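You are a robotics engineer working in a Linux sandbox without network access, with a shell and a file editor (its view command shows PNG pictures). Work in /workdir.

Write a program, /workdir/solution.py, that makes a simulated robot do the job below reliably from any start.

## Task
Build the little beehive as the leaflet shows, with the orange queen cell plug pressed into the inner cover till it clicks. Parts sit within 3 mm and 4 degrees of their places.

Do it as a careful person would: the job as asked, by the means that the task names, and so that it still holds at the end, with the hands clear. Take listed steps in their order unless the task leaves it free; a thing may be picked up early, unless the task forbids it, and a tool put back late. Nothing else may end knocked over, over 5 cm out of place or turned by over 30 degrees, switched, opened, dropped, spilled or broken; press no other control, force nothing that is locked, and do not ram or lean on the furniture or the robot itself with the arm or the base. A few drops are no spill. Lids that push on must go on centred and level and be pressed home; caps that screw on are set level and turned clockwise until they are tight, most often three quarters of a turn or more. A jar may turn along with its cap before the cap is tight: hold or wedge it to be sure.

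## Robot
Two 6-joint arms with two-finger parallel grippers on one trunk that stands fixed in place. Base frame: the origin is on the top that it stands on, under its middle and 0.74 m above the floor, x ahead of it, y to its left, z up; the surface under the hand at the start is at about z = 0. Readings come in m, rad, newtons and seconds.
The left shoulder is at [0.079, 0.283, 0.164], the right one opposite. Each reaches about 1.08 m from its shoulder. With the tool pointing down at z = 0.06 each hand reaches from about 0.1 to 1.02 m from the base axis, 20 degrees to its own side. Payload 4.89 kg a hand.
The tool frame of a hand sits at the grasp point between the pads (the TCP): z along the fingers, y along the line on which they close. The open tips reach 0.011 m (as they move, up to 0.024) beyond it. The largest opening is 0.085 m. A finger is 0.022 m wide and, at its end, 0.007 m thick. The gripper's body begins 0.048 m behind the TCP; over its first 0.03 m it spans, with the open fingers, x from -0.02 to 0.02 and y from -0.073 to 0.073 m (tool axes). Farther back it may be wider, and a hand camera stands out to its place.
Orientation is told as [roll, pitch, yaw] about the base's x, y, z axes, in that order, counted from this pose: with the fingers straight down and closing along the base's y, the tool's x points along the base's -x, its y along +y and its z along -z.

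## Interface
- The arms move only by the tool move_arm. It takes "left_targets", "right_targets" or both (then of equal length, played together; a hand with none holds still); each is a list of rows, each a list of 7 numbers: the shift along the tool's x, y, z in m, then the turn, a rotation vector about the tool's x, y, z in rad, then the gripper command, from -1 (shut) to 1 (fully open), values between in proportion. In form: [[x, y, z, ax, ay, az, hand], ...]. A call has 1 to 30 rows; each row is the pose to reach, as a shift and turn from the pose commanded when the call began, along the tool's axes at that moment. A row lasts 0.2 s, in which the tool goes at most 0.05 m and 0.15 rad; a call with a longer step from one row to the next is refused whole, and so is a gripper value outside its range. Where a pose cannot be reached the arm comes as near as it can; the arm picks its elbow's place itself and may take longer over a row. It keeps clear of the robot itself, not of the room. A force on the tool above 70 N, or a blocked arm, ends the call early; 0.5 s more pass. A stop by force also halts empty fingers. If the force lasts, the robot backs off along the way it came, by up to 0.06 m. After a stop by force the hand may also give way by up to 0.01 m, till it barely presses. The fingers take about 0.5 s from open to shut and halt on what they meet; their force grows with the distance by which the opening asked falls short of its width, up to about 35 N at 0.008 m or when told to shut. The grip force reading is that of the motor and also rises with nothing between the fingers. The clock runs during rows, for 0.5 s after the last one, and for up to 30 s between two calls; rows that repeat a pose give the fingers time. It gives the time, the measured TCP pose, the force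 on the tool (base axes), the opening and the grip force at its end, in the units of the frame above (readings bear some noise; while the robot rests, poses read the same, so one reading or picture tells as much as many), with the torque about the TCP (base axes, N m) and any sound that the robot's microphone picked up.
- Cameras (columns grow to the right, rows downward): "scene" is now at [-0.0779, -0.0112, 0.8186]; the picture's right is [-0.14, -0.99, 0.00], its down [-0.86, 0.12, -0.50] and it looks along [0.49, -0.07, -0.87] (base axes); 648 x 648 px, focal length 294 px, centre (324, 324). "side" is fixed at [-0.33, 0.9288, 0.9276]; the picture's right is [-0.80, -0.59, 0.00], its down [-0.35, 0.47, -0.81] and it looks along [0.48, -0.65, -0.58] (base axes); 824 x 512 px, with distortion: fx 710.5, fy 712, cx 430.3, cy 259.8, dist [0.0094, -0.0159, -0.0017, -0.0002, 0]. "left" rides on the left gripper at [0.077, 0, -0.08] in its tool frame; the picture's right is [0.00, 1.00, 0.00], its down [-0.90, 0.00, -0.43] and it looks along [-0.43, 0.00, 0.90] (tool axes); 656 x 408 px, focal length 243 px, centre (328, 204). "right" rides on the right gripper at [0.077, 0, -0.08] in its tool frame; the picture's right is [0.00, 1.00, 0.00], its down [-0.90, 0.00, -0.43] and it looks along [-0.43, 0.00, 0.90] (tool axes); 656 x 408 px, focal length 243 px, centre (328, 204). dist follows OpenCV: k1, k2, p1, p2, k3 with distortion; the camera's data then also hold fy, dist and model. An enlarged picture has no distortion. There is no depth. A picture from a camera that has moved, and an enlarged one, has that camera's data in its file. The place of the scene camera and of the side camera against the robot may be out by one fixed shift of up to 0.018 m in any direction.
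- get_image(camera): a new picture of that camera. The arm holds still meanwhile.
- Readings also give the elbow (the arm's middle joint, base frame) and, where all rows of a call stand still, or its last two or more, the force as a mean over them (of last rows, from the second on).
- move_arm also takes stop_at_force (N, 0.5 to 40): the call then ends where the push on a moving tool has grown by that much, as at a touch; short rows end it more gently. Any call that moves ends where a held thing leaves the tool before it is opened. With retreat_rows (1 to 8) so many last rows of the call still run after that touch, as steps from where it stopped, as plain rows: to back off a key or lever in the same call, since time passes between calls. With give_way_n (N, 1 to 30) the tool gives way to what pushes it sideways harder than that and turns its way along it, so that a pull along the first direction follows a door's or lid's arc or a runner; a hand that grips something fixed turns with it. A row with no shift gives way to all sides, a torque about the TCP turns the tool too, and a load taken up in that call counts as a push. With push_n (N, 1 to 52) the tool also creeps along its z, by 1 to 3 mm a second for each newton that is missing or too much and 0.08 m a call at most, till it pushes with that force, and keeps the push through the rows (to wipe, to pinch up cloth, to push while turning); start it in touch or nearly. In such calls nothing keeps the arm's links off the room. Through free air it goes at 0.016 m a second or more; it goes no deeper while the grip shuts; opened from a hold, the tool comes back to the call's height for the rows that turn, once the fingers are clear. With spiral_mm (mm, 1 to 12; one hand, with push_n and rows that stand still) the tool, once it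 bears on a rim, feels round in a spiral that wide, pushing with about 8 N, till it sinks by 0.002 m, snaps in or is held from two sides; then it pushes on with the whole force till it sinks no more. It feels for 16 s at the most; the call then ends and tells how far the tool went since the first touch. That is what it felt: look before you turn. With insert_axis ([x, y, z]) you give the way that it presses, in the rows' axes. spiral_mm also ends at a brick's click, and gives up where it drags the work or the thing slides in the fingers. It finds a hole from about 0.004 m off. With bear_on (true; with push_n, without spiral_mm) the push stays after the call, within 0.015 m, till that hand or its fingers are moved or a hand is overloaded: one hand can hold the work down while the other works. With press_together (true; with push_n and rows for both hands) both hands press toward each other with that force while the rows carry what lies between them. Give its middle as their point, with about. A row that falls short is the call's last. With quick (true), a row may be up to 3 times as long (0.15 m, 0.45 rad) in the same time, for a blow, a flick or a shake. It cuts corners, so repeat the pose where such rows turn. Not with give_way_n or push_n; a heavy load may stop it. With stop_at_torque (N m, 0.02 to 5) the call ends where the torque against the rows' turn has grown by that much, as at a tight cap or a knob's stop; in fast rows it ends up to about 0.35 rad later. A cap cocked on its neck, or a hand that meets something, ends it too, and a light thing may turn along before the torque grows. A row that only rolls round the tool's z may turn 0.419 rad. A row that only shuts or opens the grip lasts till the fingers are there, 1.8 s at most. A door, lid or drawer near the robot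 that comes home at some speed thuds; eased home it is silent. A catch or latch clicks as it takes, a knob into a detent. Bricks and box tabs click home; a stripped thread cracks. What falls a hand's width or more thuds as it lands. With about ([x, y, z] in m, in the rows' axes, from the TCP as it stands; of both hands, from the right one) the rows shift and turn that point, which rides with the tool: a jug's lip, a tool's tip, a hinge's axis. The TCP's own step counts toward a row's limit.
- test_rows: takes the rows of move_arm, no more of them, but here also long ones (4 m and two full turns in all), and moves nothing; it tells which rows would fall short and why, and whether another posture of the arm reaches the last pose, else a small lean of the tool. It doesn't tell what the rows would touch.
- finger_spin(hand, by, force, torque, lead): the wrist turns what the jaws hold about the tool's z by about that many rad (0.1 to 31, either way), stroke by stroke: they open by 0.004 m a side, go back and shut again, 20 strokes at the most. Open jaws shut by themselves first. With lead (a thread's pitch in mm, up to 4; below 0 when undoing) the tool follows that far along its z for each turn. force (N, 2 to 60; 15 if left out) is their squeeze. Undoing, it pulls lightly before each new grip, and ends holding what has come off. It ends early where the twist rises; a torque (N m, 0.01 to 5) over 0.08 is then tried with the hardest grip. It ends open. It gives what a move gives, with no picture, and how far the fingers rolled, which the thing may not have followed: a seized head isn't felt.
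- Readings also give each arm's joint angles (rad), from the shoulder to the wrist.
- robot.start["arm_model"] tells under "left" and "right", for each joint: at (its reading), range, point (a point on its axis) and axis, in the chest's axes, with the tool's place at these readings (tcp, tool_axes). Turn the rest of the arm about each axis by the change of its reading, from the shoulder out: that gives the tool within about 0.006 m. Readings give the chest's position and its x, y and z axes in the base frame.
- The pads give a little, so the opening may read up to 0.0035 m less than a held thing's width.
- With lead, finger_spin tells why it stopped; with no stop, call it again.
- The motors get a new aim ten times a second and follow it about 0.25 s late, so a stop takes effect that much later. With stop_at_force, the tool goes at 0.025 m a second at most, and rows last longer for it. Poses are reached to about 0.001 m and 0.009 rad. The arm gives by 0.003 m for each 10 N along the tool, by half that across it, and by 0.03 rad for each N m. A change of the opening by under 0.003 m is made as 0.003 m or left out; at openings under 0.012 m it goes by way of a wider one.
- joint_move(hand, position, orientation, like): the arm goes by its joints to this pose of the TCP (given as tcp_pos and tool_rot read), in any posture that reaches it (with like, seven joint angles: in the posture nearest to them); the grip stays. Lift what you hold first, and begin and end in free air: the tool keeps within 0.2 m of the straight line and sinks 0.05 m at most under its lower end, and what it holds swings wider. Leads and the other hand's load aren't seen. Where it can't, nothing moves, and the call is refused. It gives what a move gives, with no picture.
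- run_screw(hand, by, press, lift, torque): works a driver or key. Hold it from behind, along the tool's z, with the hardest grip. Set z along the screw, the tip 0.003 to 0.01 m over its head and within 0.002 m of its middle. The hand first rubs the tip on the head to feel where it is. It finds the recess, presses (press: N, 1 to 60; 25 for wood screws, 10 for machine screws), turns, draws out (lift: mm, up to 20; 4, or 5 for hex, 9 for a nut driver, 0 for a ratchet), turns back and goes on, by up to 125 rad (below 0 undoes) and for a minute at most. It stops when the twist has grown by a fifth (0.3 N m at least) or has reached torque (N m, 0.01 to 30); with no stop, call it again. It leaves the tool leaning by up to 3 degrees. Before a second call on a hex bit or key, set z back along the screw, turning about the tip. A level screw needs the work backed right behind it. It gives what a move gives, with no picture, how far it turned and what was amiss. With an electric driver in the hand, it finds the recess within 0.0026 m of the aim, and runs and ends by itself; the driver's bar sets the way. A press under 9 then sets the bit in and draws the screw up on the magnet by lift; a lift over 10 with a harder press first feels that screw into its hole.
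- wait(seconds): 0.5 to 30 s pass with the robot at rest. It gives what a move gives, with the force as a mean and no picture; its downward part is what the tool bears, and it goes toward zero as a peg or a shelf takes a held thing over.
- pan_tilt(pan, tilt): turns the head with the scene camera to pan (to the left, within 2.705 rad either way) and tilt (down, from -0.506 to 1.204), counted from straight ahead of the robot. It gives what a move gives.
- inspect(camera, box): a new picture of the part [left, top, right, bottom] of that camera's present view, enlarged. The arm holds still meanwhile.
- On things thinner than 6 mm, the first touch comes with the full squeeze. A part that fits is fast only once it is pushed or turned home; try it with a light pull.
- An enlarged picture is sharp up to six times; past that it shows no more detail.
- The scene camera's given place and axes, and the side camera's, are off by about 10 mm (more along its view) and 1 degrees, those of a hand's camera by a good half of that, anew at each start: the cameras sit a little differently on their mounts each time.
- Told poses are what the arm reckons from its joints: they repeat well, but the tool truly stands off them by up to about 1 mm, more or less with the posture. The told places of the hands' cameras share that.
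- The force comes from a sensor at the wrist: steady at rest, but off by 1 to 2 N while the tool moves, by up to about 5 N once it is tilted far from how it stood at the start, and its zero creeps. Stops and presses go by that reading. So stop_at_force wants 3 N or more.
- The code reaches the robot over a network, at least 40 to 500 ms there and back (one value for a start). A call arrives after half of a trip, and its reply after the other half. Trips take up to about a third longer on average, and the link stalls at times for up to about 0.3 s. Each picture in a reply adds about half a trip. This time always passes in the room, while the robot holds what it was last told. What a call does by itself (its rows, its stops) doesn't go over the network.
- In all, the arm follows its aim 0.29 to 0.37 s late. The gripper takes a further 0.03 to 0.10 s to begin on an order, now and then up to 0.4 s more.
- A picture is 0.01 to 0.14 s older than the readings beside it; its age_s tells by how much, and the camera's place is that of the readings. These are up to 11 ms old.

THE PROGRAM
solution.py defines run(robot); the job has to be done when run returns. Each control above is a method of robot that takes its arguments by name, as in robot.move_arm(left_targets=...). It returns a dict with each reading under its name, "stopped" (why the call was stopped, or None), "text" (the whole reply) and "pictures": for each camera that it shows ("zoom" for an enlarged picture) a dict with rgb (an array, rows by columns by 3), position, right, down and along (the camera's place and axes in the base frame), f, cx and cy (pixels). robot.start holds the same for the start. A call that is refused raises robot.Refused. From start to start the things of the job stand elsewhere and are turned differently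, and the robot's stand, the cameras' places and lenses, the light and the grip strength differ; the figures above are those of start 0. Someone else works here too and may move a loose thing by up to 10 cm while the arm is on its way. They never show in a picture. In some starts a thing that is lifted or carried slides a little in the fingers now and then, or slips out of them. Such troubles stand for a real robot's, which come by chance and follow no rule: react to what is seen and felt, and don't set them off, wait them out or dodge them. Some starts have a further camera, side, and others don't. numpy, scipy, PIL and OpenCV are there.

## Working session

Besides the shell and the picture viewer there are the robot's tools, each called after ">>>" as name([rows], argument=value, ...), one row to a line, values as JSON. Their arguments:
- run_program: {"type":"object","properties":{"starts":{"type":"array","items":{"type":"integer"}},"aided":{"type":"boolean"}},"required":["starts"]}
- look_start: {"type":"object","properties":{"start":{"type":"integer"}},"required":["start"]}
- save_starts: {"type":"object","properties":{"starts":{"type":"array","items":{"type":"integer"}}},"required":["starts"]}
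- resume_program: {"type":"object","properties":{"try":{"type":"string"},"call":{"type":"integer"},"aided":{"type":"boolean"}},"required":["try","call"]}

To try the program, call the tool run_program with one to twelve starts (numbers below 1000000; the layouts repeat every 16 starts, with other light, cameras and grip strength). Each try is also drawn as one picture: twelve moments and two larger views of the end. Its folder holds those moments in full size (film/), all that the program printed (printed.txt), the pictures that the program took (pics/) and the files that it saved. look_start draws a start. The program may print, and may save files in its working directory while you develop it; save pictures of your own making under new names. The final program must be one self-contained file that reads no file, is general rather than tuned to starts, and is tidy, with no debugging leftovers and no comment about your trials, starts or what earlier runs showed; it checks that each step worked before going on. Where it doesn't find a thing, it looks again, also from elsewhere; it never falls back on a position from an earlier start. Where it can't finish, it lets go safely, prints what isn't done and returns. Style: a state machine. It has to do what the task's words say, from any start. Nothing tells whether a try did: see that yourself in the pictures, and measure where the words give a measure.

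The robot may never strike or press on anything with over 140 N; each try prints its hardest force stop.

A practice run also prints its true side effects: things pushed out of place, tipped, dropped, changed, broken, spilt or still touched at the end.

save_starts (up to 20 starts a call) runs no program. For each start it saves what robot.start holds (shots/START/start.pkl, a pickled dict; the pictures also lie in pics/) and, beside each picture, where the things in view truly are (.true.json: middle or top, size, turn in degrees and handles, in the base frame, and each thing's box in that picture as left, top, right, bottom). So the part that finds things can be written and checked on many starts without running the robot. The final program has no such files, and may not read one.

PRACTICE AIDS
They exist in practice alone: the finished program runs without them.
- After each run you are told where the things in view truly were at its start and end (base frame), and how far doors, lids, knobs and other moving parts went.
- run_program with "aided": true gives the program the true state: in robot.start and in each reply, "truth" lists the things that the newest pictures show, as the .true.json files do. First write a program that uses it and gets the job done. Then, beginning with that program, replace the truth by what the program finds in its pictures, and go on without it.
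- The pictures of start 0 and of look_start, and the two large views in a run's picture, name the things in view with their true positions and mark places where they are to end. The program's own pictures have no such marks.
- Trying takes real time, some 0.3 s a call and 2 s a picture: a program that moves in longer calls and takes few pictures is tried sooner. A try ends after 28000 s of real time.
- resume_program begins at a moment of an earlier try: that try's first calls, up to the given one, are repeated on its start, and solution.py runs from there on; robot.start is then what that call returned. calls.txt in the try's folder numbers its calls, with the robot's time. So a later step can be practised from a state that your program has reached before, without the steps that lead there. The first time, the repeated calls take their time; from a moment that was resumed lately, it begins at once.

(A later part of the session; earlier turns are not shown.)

View /workdir/tmp/a.png

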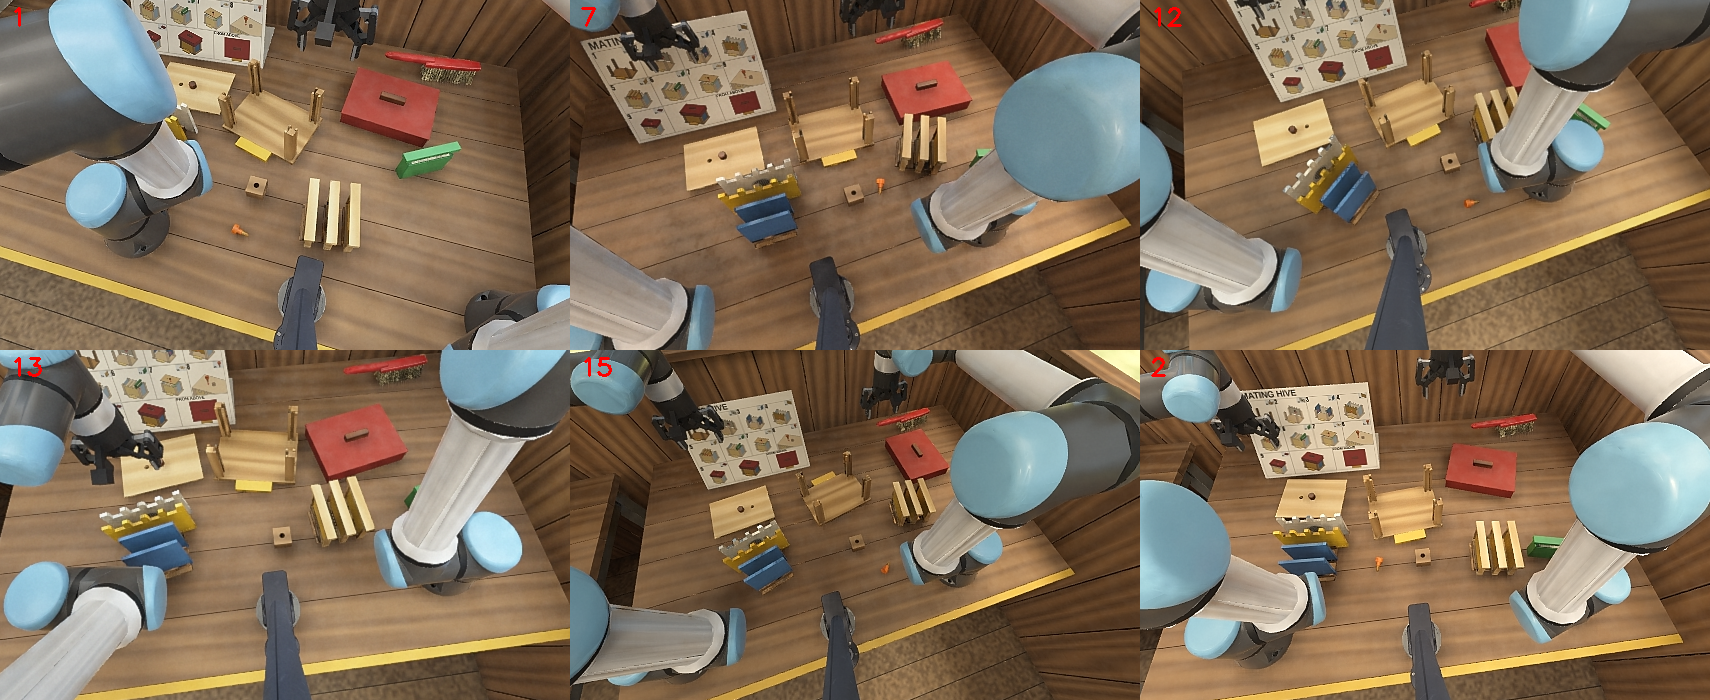

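```bash
cd /workdir; ls; wc -l src/*; cat build.sh; cat dev/trace.py dev/rec.py
```

```text
__pycache__
build.sh
dev
mos.py
pics
runs
shots
show.py
solution.py
src
start0
tile.py
tmp
   223 src/10_geometry.py
   146 src/20_parts.py
   133 src/30_body.py
   191 src/40_views.py
   234 src/45_search.py
   138 src/50_room.py
   129 src/55_arms.py
   104 src/60_eyes.py
   173 src/65_survey.py
   226 src/70_grips.py
   325 src/80_job.py
  2022 total
#!/bin/bash
# build.sh [dev [hook.py]] : joins src/* into solution.py
cd /workdir
if [ "$1" = dev ]; then cat src/*.py dev/rec.py $2 dev/trace.py | sed "s/^        print(f'In place.*/        pass/" > solution.py; else cat src/*.py > solution.py; fi
python -m py_compile solution.py && wc -l solution.py


# ---- dev only: record everything
import pickle, time, traceback
def run(robot):
    R=Rec(robot); EV=[]; VS={}; TR=[]; job=None
    def now(): return len(R.log)-1
    def snap(): return dict(things=[(t.kind,t.where.copy()) for t in job.room.things],done=job.done,fix={c.name:c.fix.copy() for c in job.eyes.cameras},cast={c.name:c.table_colour for c in job.eyes.cameras})
    take=Eyes.take
    def take2(s,*a,**k):
        v=take(s,*a,**k); v.idx=now(); VS[v.idx]=(v.camera.name,v.told,v.body.astype(np.float32)); return v
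    Eyes.take=take2
    def event(name,describe):
        f=getattr(Surveyor,name)
        def g(s,*a):
            e=dict(name=name,at=now(),before=snap(),**describe(s,*a)); EV.append(e); t0=time.process_time()
            try: return f(s,*a)
            except Setback: e['failed']=True; raise
            finally: e['after']=snap(); e['cpu']=time.process_time()-t0
        setattr(Surveyor,name,g)
    event('measure',lambda s,t,v,p,sp:dict(k=s.room.things.index(t),views=[x.idx for x in v],pivot=p,spread=sp))
    event('locate_hive',lambda s,v:dict(views=[x.idx for x in v]))
    event('_take_stock',lambda s,w,v:dict(views=[x.idx for x in v],wanted=w))
    def state(name):
        f=getattr(Job,name)
        def g(s):
            t0=time.process_time(); i=now(); x=''
            try: return f(s)
            except Exception as e: x='!! '+str(e)[:150]; raise
            finally:
                p=s.plan
                if name in('choose','take_over') and p and p.grip and p.cost: x+=f' {p.thing.kind} {p.arm.hand} cost {p.cost:.1f} flaw {p.grip.flaw:.1f} w {p.grip.width*1e3:.0f}'
                TR.append((name,s.done,i+1,now(),round(time.process_time()-t0,1),x))
        setattr(Job,name,g)
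    for n in 'get_bearings choose reach grasp lift carry offer take_over align lower release press check recover finish give_up'.split():
        if hasattr(Job,n): state(n)
    try:
        job=Job(R)
        if 'dev_hook' in globals(): dev_hook(job)
        job.run()
    except Exception: print(traceback.format_exc()[-900:])
    finally:
        R.save(); pickle.dump(dict(EV=EV,VS=VS,TR=TR),open('events.pkl','wb'))
        print('calls',now(),'cpu %.0f'%time.process_time())
import pickle, time
class Rec:
    """dev only: logs every call and reply"""
    def __init__(s,robot):
        s._r=robot; s.start=robot.start; s.Refused=robot.Refused; s.log=[('start',{},s._slim(robot.start))]
    def _slim(s,r):
        d={k:v for k,v in r.items() if k!='pictures'}
        d['pictures']={n:{k:(v if k!='rgb' else cv2.imencode('.png',v)[1].tobytes()) for k,v in c.items()} for n,c in r.get('pictures',{}).items()}
        return d
    def __getattr__(s,n):
        f=getattr(s._r,n)
        def g(**kw):
            try: r=f(**kw)
            except s.Refused as e:
                s.log.append((n,kw,{'refused':str(e)})); raise
            s.log.append((n,kw,s._slim(r))); return r
        return g
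    def save(s): pickle.dump(s.log,open('log.pkl','wb'))
```

```bash
cd /workdir; cat src/00* src/10* src/20* src/30*
```

```text
import collections
import functools
import itertools
import math

import cv2
import numpy as np
from scipy.optimize import least_squares
from scipy.sparse.csgraph import dijkstra
from scipy.spatial import ConvexHull
from scipy.spatial.transform import Rotation

MM = 0.001
DEG = math.pi / 180
UP = np.array([0.0, 0.0, 1.0])


# ---------------------------------------------------------------- rigid poses (4 x 4 matrices)

def pose(position=(0, 0, 0), rotation=None):
    matrix = np.eye(4)
    matrix[:3, 3] = position
    if rotation is not None:
        matrix[:3, :3] = rotation
    return matrix


def shift(x=0.0, y=0.0, z=0.0):
    return pose((x, y, z))


def turn(x=0.0, y=0.0, z=0.0):
    """The pose that turns by the rotation vector (x, y, z)."""
    return pose(rotation=Rotation.from_rotvec([x, y, z]).as_matrix())


def turns(axis, angles):
    """A batch of poses that turn about one coordinate axis."""
    i, j = (axis + 1) % 3, (axis + 2) % 3
    matrices = np.tile(np.eye(4), (len(angles), 1, 1))
    matrices[:, i, i] = matrices[:, j, j] = np.cos(angles)
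    matrices[:, j, i] = np.sin(angles)
    matrices[:, i, j] = -np.sin(angles)
    return matrices


def inverse(matrix):
    return pose(-matrix[:3, :3].T @ matrix[:3, 3], matrix[:3, :3].T)


def apply(matrix, points):
    return np.asarray(points) @ matrix[:3, :3].T + matrix[:3, 3]


def twist(matrix):
    """Shift and rotation vector of a pose, as six numbers."""
    return np.r_[matrix[:3, 3], Rotation.from_matrix(matrix[:3, :3]).as_rotvec()]


def between(start, end, stride, swing=0.13):
    """Poses in even steps on the straight way from one pose to another, without the first."""
    six = twist(inverse(start) @ end)
    count = max(1, math.ceil(np.linalg.norm(six[:3]) / stride), math.ceil(np.linalg.norm(six[3:]) / swing))
    return start @ from_twist(np.arange(1, count + 1)[:, None] / count * six)


def from_twist(six):
    """The pose for six such numbers, or a batch of poses for rows of them."""
    six = np.asarray(six, float)
    matrix = np.broadcast_to(np.eye(4), six.shape[:-1] + (4, 4)).copy()
    matrix[..., :3, :3], matrix[..., :3, 3] = Rotation.from_rotvec(six[..., 3:]).as_matrix(), six[..., :3]
    return matrix


def apart(first, second):
    """Distance and angle between two poses."""
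    six = twist(inverse(first) @ second)
    return float(np.linalg.norm(six[:3])), float(np.linalg.norm(six[3:]))


def yaw_of(matrix):
    return math.atan2(matrix[1, 0], matrix[0, 0])


def wrap(angle):
    return (angle + math.pi) % (2 * math.pi) - math.pi


def unit(vectors):
    vectors = np.asarray(vectors, float)
    return vectors / np.maximum(np.linalg.norm(vectors, axis=-1, keepdims=True), 1e-12)


# ---------------------------------------------------------------- shapes made of convex pieces

def box_distance(points, low, high):
    """How far points lie outside a box along the axes (negative inside)."""
    beyond = np.maximum(low - points, points - high)
    return np.linalg.norm(np.maximum(beyond, 0), axis=-1) + np.minimum(beyond.max(axis=-1), 0)


class Piece:
    """A convex solid of one colour, given by its corners in mm."""

    def __init__(self, colour, corners):
        self.colour = colour
        self.corners = np.unique(np.round(np.asarray(corners, float), 4), axis=0) * MM
        self.hull = ConvexHull(self.corners)
        self.planes = np.unique(np.round(self.hull.equations, 6), axis=0)
        self.low, self.high = self.corners.min(axis=0), self.corners.max(axis=0)

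    def placed(self, where):
        return Piece(self.colour, apply(where, self.corners) / MM)

    def creases(self):
        """Each edge as its two ends and the normals of the two faces that meet there."""
        hull = self.hull
        for i, (triangle, neighbours) in enumerate(zip(hull.simplices, hull.neighbors)):
            for k, j in enumerate(neighbours):
                if j > i and hull.equations[i, :3] @ hull.equations[j, :3] < 0.9999:
                    start, end = self.corners[np.delete(triangle, k)]
                    yield start, end, hull.equations[i, :3], hull.equations[j, :3]

    def depth(self, points):
        """How far points lie outside the piece (negative inside); a lower bound near corners."""
        return (points @ self.planes[:, :3].T + self.planes[:, 3]).max(axis=-1)

    def hides(self, eye, points, margin):
        at_eye = self.planes[:, :3] @ eye + self.planes[:, 3] - margin
        at_point = points @ self.planes[:, :3].T + self.planes[:, 3] - margin
        with np.errstate(divide='ignore', invalid='ignore'):
            crossing = at_eye / (at_eye - at_point)
        missed = ((at_eye > 0) & (at_point > 0)).any(axis=1)
        enter = np.where((at_eye > 0) & (at_point <= 0), crossing, 0).max(axis=1)
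        leave = np.where((at_eye <= 0) & (at_point > 0), crossing, 1).min(axis=1)
        return ~missed & (enter < leave)


def block(colour, xs, ys, zs, bevel_x=(0, 0), bevel_y=(0, 0), bevel_z=0):
    """A box whose upper edges may be bevelled."""
    corners = list(itertools.product(xs, ys, (zs[0], zs[1] - bevel_z)))
    top_xs = (xs[0] + np.sign(xs[1] - xs[0]) * bevel_x[0], xs[1] - np.sign(xs[1] - xs[0]) * bevel_x[1])
    top_ys = (ys[0] + np.sign(ys[1] - ys[0]) * bevel_y[0], ys[1] - np.sign(ys[1] - ys[0]) * bevel_y[1])
    return Piece(colour, corners + list(itertools.product(top_xs, top_ys, zs[1:])))


def round_piece(colour, profile, x=0.0):
    """An upright solid of revolution from (radius, height) pairs."""
    angles = np.arange(32) * math.pi / 16
    return Piece(colour, [(x + r * math.cos(a), r * math.sin(a), z) for r, z in profile for a in angles])


class Shape:
    """A rigid thing: its pieces, points along its edges and points on its faces."""

    def __init__(self, pieces, spacing=2.5):
        self.pieces = pieces
        self.corners = np.vstack([piece.corners for piece in pieces])
        self.low, self.high = self.corners.min(axis=0), self.corners.max(axis=0)
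        self.lows, self.highs = np.array([(piece.low, piece.high) for piece in pieces]).transpose(1, 0, 2)
        self.slanted = np.array([piece.hull.volume < 0.97 * np.prod(piece.high - piece.low) for piece in pieces])
        self.middle = (self.low + self.high) / 2
        self.box = block(None, *np.c_[self.low, self.high] / MM)
        self.radius = float(np.linalg.norm(self.high - self.middle))
        self._sample_edges(spacing * MM)
        self._sample_faces(2 * spacing * MM)

    def depth(self, points):
        return np.min([piece.depth(points) for piece in self.pieces], axis=0)

    def gaps(self, points, radii, near):
        """How far balls stay from the shape; a lower bound for those that are not near it."""
        gaps = box_distance(points, self.low, self.high) - radii
        close = gaps < near
        if close.any():
            points, radii = points[close], radii[close]
            each = box_distance(points, self.lows[:, None], self.highs[:, None]) - radii
            for k in np.flatnonzero(self.slanted & (each.min(axis=1) < near)):
                each[k] = np.maximum(each[k], self.pieces[k].depth(points) - radii)
            gaps[close] = each.min(axis=0)
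        return gaps

    def _sample_edges(self, spacing):
        rows = []
        for piece in self.pieces:
            for start, end, first, second in piece.creases():
                length = np.linalg.norm(end - start)
                count = max(1, round(length / spacing))
                for part in (np.arange(count) + 0.5) / count:
                    rows.append(np.r_[start + part * (end - start), (end - start) / length, first, second, length / count])
        rows = np.array(rows)
        points, first, second = rows[:, :3], rows[:, 6:9], rows[:, 9:12]
        bare = ((self.depth(points + 0.2 * MM * first - 0.1 * MM * second) > 0)
                & (self.depth(points + 0.2 * MM * second - 0.1 * MM * first) > 0))
        rows = np.random.default_rng(0).permutation(rows[bare])
        self.edge_points, self.edge_tangents, self.edge_lengths = rows[:, :3], rows[:, 3:6], rows[:, 12]
        self.edge_normals = rows[:, 6:12].reshape(-1, 2, 3)
        self.edge_sharp = np.einsum('ij,ij->i', rows[:, 6:9], rows[:, 9:12]) < 0.8

    def _sample_faces(self, spacing):
        random = np.random.default_rng(0)
        self.face_area = spacing ** 2
        points, normals, colours = [], [], []
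        for piece in self.pieces:
            triangles = piece.corners[piece.hull.simplices]
            areas = np.linalg.norm(np.cross(triangles[:, 1] - triangles[:, 0],
                                            triangles[:, 2] - triangles[:, 0]), axis=1) / 2
            count = math.ceil(areas.sum() / self.face_area)
            chosen = np.searchsorted(np.cumsum(areas), (np.arange(count) + 0.5) / count * areas.sum())
            points.append(np.einsum('ij,ijk->ik', random.dirichlet(np.ones(3), count), triangles[chosen]))
            normals.append(piece.hull.equations[chosen, :3])
            colours += [piece.colour] * count
        points, normals = np.vstack(points), np.vstack(normals)
        bare = random.permutation(np.flatnonzero(self.depth(points + 0.2 * MM * normals) > 0))
        self.face_points, self.face_normals = points[bare], normals[bare]
        self.face_colours = np.array(colours)[bare]

    def hides(self, eye, points, margin):
        """Which points the shape, grown by the margin, hides from the eye; all in the shape's frame."""
        hidden = self.box.hides(eye, points, margin)
        if hidden.any():
            hidden[hidden] = np.any([piece.hides(eye, points[hidden], margin) for piece in self.pieces], axis=0)
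        return hidden


# ---------------------------------------------------------------- the kit, in mm
# The hive's frame: origin under the middle of the floor, x to the right and y to the back for
# someone who faces the landing board. Each part's origin lies under its middle.

TABLE, PINE, WHITE, YELLOW, BLUE, GREEN, RED, ORANGE, DARK, OTHER_COLOUR = range(10)
FLOOR_TOP, POST_TOP = 14, 136
BOARD_HEIGHT, NOTCH_FLOOR = 122, 100
NOTCHES = (-60, -20, 20, 60)
FRAME_HEIGHT, BAR_BOTTOM = 100, 88
COVER_TOP, KNOB_TOP, HOLE_X = 12, 28, -38
ROOF_TOP, HANDLE_TOP = 46, 68
PLUG_NECK, PLUG_TOP = 32, 42


def floor_shape():
    pieces = [block(PINE, (-115, 115), (-85, 85), (0, FLOOR_TOP)), block(YELLOW, (-50, 50), (-115, -85), (0, 10))]
    for sx, sy in itertools.product((-1, 1), repeat=2):
        for xs, ys, bevel_x, bevel_y in (((91, 109), (61, 79), (2, 0), (2, 0)),
                                         ((85, 91), (71.8, 79), (0, 0), (2, 0)),
                                         ((101.8, 109), (55, 61), (2, 0), (0, 0)),
                                         ((85, 92.2), (55, 62.2), (0, 2), (0, 2))):
            pieces.append(block(PINE, np.multiply(xs, sx), np.multiply(ys, sy), (FLOOR_TOP, POST_TOP), bevel_x, bevel_y, 5))
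    return Shape(pieces)


def toothed_board_shape(colour, entrance):
    pieces = [block(colour, (-90, 90), (-4, 4), (10 * entrance, NOTCH_FLOOR))]
    pieces += [block(colour, (21 * side, 90 * side), (-4, 4), (0, 10)) for side in (-1, 1) if entrance]
    limits = [-90] + [x + side * 12 for x in NOTCHES for side in (-1, 1)] + [90]
    for left, right in zip(limits[::2], limits[1::2]):
        bevels = (3 * (left > -90), 3 * (right < 90))
        pieces.append(block(colour, (left, right), (-4, 4), (NOTCH_FLOOR, BOARD_HEIGHT), bevels, bevel_z=6))
    return Shape(pieces)


def frame_shape():
    return Shape([block(PINE, (-11, 11), (-71, 71), (BAR_BOTTOM, FRAME_HEIGHT)),
                  block(PINE, (-8, 8), (-59, 59), (0, 8)),
                  block(YELLOW, (-2, 2), (-53, 53), (8, BAR_BOTTOM))]
                 + [block(PINE, (-8, 8), (53 * side, 59 * side), (8, BAR_BOTTOM)) for side in (-1, 1)])


def feeder_shape():
    return Shape([block(GREEN, (-11, 11), (-71, 71), (BAR_BOTTOM, FRAME_HEIGHT)),
                  block(GREEN, (-15, 15), (-58, 58), (0, 78))]
                 + [block(GREEN, (-6, 6), (49 * side, 57 * side), (78, BAR_BOTTOM)) for side in (-1, 1)])


def cover_shape():
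    return Shape([block(PINE, (-83.5, 83.5), (-61.5, 61.5), (0, 6)),
                  block(PINE, (-109, 109), (-79, 79), (6, COVER_TOP)),
                  round_piece(DARK, ((11, COVER_TOP), (11, KNOB_TOP - 2), (9, KNOB_TOP))),
                  round_piece(DARK, ((6.5, COVER_TOP), (6.5, COVER_TOP + 0.25)), HOLE_X)])


def roof_shape():
    return Shape([block(RED, (-121, 121), (-91, 91), (40, ROOF_TOP)), block(DARK, (-35, 35), (-9, 9), (ROOF_TOP, HANDLE_TOP))]
                 + [block(RED, (-119, 119), (83 * side, 89 * side), (0, 40)) for side in (-1, 1)]
                 + [block(RED, (113 * side, 119 * side), (-83, 83), (0, 40)) for side in (-1, 1)])


def plug_shape():
    return Shape([round_piece(ORANGE, ((11, PLUG_NECK), (11, PLUG_TOP))),
                  round_piece(ORANGE, ((6.3, 18), (6.3, PLUG_NECK))),
                  round_piece(OTHER_COLOUR, ((2, 0), (4, 4), (4.8, 18)))], spacing=1.0)


def leaflet_shape():
    return Shape([Piece(WHITE, [(x, y + back, z) for x in (-210, 210) for y, z in ((-96, 0), (56, 263)) for back in (0, 3)]),
                  Piece(OTHER_COLOUR, [(x, y, z) for x in (-205, 205) for y, z in ((-92, 0), (96, 0), (20, 193))])], spacing=6)


SHAPES = {
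    'floor': floor_shape(),
    'vent board': toothed_board_shape(WHITE, entrance=False),
    'side board': Shape([block(BLUE, (-59.5, 59.5), (-4, 4), (0, BOARD_HEIGHT))]),
    'entrance board': toothed_board_shape(YELLOW, entrance=True),
    'frame': frame_shape(),
    'feeder': feeder_shape(),
    'cover': cover_shape(),
    'plug': plug_shape(),
    'roof': roof_shape(),
    'leaflet': leaflet_shape(),
    'board rack': Shape([block(OTHER_COLOUR, (-55, 55), (-86, 86), (0, 26))], spacing=20),
    'frame rack': Shape([block(OTHER_COLOUR, (-66, 66), (-45, 45), (0, 22))], spacing=20),
}
# For each kind: the colour that gives it away, and the height at which it stands when upright.
MARKS = {'floor': (PINE, 0), 'vent board': (WHITE, 8), 'side board': (BLUE, 8), 'entrance board': (YELLOW, 8),
         'frame': (PINE, 8), 'feeder': (GREEN, 0), 'cover': (PINE, 0), 'plug': (ORANGE, 0), 'roof': (RED, 0),
         'leaflet': (WHITE, 0)}
ALWAYS_LEVEL = ('floor', 'leaflet')


class Thing:
    """A thing of some kind and where it is believed to be."""

    def __init__(self, kind, where, shape=None):
        self.kind, self.where, self.shape = kind, where, shape or SHAPES[kind]

    def at(self, where):
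        return Thing(self.kind, where, self.shape)

    @property
    def middle(self):
        return apply(self.where, self.shape.middle)

    @property
    def corners(self):
        return apply(self.where, self.shape.box.corners)

    @property
    def bottom(self):
        return apply(self.where, self.shape.corners)[:, 2].min()


class Step:
    """A step of the leaflet: a part, its place in the hive, and the turns about its upright that look the same."""

    def __init__(self, name, kind, x, y, z, yaw=0, symmetry=2):
        self.name, self.kind, self.seat = name, kind, shift(x * MM, y * MM, z * MM) @ turn(z=yaw * DEG)
        self.variants = self.seat @ turns(2, np.arange(symmetry) * 2 * math.pi / symmetry)


FRAME_SEAT, COVER_SEAT, ROOF_SEAT = FLOOR_TOP + NOTCH_FLOOR - BAR_BOTTOM, POST_TOP - 6, 120
STEPS = (
    Step('white vent board', 'vent board', 0, 67, FLOOR_TOP),
    Step('left blue side board', 'side board', -97, 0, FLOOR_TOP, yaw=90),
    Step('right blue side board', 'side board', 97, 0, FLOOR_TOP, yaw=90),
    Step('yellow entrance board', 'entrance board', 0, -67, FLOOR_TOP),
    Step('first wax frame', 'frame', NOTCHES[0], 0, FRAME_SEAT),
    Step('second wax frame', 'frame', NOTCHES[1], 0, FRAME_SEAT),
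    Step('third wax frame', 'frame', NOTCHES[2], 0, FRAME_SEAT),
    Step('fondant feeder', 'feeder', NOTCHES[3], 0, FRAME_SEAT),
    Step('inner cover', 'cover', 0, 0, COVER_SEAT, symmetry=1),
    Step('queen cell plug', 'plug', HOLE_X, 0, COVER_SEAT + COVER_TOP - PLUG_NECK, symmetry=24),
    Step('roof', 'roof', 0, 0, ROOF_SEAT),
)


def hive_shape(steps):
    """The floor with the parts of these steps in their places, without those that the cover hides."""
    covered = any(step.kind == 'cover' for step in steps)
    return Shape(SHAPES['floor'].pieces + [piece.placed(step.seat) for step in steps for piece in SHAPES[step.kind].pieces
                                           if not (covered and step.kind in ('frame', 'feeder'))])


# ---------------------------------------------------------------- the robot's body
# Joint vectors leave out the arm's dummy third joint. Functions take whole batches of them.

SIDES = {'left': 1, 'right': -1}
OTHER = {'left': 'right', 'right': 'left'}
BASE_X, BASE_Y, SHOULDER_Z = 0.06, 0.42, 0.164
UPPER_ARM, FOREARM, WRIST_ASIDE, WRIST_AHEAD, TOOL_LENGTH = 0.425, 0.392, 0.134, 0.1, 0.242
JOINT_LOW = np.array([-2.2, -1.55, 0.3, -1.05, 0.35, -2.93])
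JOINT_HIGH = np.array([1.5, 1.85, 2.7, 4.65, 2.79, 2.93])
JOINT_LEVER = np.array([0.6, 0.6, 0.45, 0.3, 0.3, 0.12])
WIDEST, PAD_LENGTH = 0.085, 0.0375
FINGERS_DOWN = pose(rotation=np.diag([-1.0, 1.0, -1.0]))
CAMERA = pose((0.077, 0, -0.08), np.array([[0, -0.9026, -0.4304], [1, 0, 0], [0, -0.4304, 0.9026]]))


def links(hand, joints):
    """The poses of an arm's six links; the last is the tool's."""
    side, q = SIDES[hand], np.atleast_2d(joints).T
    shoulder = shift(BASE_X, side * BASE_Y, SHOULDER_Z) @ turns(2, -side * q[0])
    upper = shoulder @ turns(1, q[1])
    fore = upper @ shift(z=UPPER_ARM) @ turns(1, q[2])
    wrist = fore @ shift(z=FOREARM) @ turns(1, -q[3])
    flange = wrist @ shift(WRIST_AHEAD, -side * WRIST_ASIDE) @ turns(0, side * (q[4] - math.pi / 2))
    return shoulder, upper, fore, wrist, flange, flange @ turns(2, side * q[5]) @ shift(z=-TOOL_LENGTH) @ FINGERS_DOWN


def joints_for(hand, tools):
    """The elbow-up joints for tool poses; NaN where there are none."""
    side, tools = SIDES[hand], np.reshape(tools, (-1, 4, 4))
    x, y, z = (tools[:, :3, 3] - TOOL_LENGTH * tools[:, :3, 2] - (BASE_X, side * BASE_Y, SHOULDER_Z)).T
    with np.errstate(invalid='ignore'):
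        ahead = np.sqrt(x * x + y * y - WRIST_ASIDE ** 2)
        pan = np.arctan2(y, x) + side * np.arctan2(WRIST_ASIDE, ahead)
        rest = turns(2, -pan) @ tools @ FINGERS_DOWN
        pitch = np.arctan2(rest[:, 0, 2], rest[:, 2, 2])
        roll, spin = -np.arcsin(rest[:, 1, 2]), np.arctan2(rest[:, 1, 0], rest[:, 1, 1])
        ahead, z = ahead - WRIST_AHEAD * np.cos(pitch), z + WRIST_AHEAD * np.sin(pitch)
        elbow = np.arccos((ahead ** 2 + z ** 2 - UPPER_ARM ** 2 - FOREARM ** 2) / (2 * UPPER_ARM * FOREARM))
        lift = np.arctan2(ahead, z) - np.arctan2(FOREARM * np.sin(elbow), UPPER_ARM + FOREARM * np.cos(elbow))
        joints = np.c_[-side * pan, lift, elbow, lift + elbow - pitch, math.pi / 2 + side * roll, side * spin]
        joints[~((joints >= JOINT_LOW) & (joints <= JOINT_HIGH)).all(axis=1)] = np.nan
    return joints


def wrist_reach(joints):
    """How far the wrist is ahead of the shoulder's upright axis, near which the arm would swing wildly."""
    _, lift, elbow, wrist = joints.T[:4]
    return UPPER_ARM * np.sin(lift) + FOREARM * np.sin(lift + elbow) + WRIST_AHEAD * np.cos(lift + elbow - wrist)


def tip_of(opening):
    """How far the fingertips reach beyond the TCP."""
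    return math.sqrt(0.0575 ** 2 - (opening / 2 - 0.0055) ** 2) - 0.033


def rod(start, end, radius, spacing=0.8):
    """Balls (x, y, z, radius) in a row."""
    count = math.ceil(np.linalg.norm(np.subtract(end, start)) / (spacing * radius)) + 1
    return np.c_[np.linspace(start, end, count), np.full(count, radius)]


MAST = np.vstack([rod((0, 0, 0), (0, 0, 0.06), 0.055), rod((-0.08, 0, 0.09), (0.045, 0, 0.09), 0.034),
                  rod((-0.005, 0, 0.11), (-0.165, 0, 0.82), 0.024)])


@functools.cache
def arm_balls(hand):
    """Balls that wrap each link but the tool, in that link's frame."""
    y = -SIDES[hand]
    return (np.vstack([rod((0, 0, -0.13), (0, 0, 0.02), 0.068), rod((0, 0.04 * y, 0), (0, 0.16 * y, 0), 0.064, 0.4)]),
            rod((0, 0.138 * y, 0), (0, 0.138 * y, 0.42), 0.058),
            np.vstack([rod((0, 0.01 * y, 0), (0, 0.15 * y, 0), 0.068), rod((0, 0.007 * y, 0.06), (0, 0.007 * y, 0.36), 0.048)]),
            np.vstack([rod((0, -0.015 * y, 0), (0, 0.1 * y, 0), 0.048), rod((-0.015, 0.134 * y, 0), (0.07, 0.134 * y, 0), 0.048)]),
            rod((0, 0, 0.02), (0, 0, -0.09), 0.048))


@functools.cache
def hand_balls(opening_mm):
    """Balls that wrap the gripper and its camera, in the tool's frame."""
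    half, tip = opening_mm * MM / 2, tip_of(opening_mm * MM)
    knuckle, joint = (0.056 + 0.15 * half, -0.064 - 0.5 * half), (half + 0.0255, tip - 0.051)
    balls = [rod((0, 0, -0.13), (0, 0, -0.1), 0.042), rod((-0.043, 0, -0.112), (-0.043, 0, -0.096), 0.019),
             rod((0.045, 0, -0.114), (0.081, 0, -0.098), 0.02)]
    for y in (-1, 1):
        balls.append(rod((0, y * (half + 0.007), tip - 0.012), (0, y * (half + 0.007), tip - 0.028), 0.0066, 1.3))
        balls.append(rod((-0.007, y * 0.009, -0.059), (0.007, y * 0.009, -0.059), 0.011, 1.5))
        for x in np.linspace(-0.0075, 0.0075, 3):
            balls.append(rod((x, y * (half + 0.0037), tip - 0.0032), (x, y * (half + 0.0037), tip - 0.034), 0.0037, 1.8))
        for x in (-0.007, 0.007):
            balls.append(rod((x, y * (half + 0.009), tip - 0.037), (x, y * joint[0], joint[1]), 0.007, 1.5))
            balls.append(rod((x, y * joint[0], joint[1] - 0.01), (x, y * knuckle[0], knuckle[1]), 0.009, 1.6))
        for x in (-0.012, 0.012):
            balls.append(rod((x, y * (half + 0.0075), tip - 0.046), (x, y * 0.0132, -0.065), 0.008, 1.8))
    return np.vstack(balls)


def balls_at(frames, balls):
    """Balls carried by a batch of poses, as an array of batch x ball x (x, y, z, radius)."""
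    placed = np.empty((len(frames), len(balls), 4))
    placed[..., :3] = balls[:, :3] @ frames[:, :3, :3].transpose(0, 2, 1) + frames[:, None, :3, 3]
    placed[..., 3] = balls[:, 3]
    return placed


def body_balls(hand, joints, opening):
    """One array of balls for each link of an arm."""
    return [balls_at(frames, balls) for frames, balls
            in zip(links(hand, joints), arm_balls(hand) + (hand_balls(round(opening / MM)),))]


def gap_between(first, second, far=0.06):
    """The least gap between two sets of balls, for each member of a batch; wide gaps are told as `far`."""
    def near(balls, others):
        others = others.reshape(-1, 4)
        low, high = (others[:, :3] - others[:, 3:]).min(axis=0, initial=9), (others[:, :3] + others[:, 3:]).max(axis=0, initial=-9)
        beyond = np.maximum(low - balls[..., :3], balls[..., :3] - high).max(axis=-1) - balls[..., 3]
        return balls[..., np.atleast_2d(beyond < far).any(axis=0), :]

    second = near(second, first)
    first = near(first, second)
    squares = ((first[..., :3] ** 2).sum(axis=-1)[..., None] + (second[..., :3] ** 2).sum(axis=-1)[..., None, :]
               - 2 * first[..., :3] @ np.swapaxes(second[..., :3], -1, -2))
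    return (np.sqrt(np.maximum(squares, 0)) - first[..., 3, None] - second[..., None, :, 3]).min(axis=(-1, -2), initial=far)


def meets_balls(eye, rays, reach, balls):
    """Which rays from the eye meet a ball before they have gone so far."""
    offsets = balls[:, :3] - eye
    along = np.float32(rays) @ np.float32(offsets.T)
    grazing = np.sqrt(np.float32(np.maximum(0, (offsets ** 2).sum(axis=1) - balls[:, 3] ** 2)))
    return ((along > grazing) & (along < np.reshape(reach, (-1, 1)))).any(axis=1)cat: 'src/00*': No such file or directory
```

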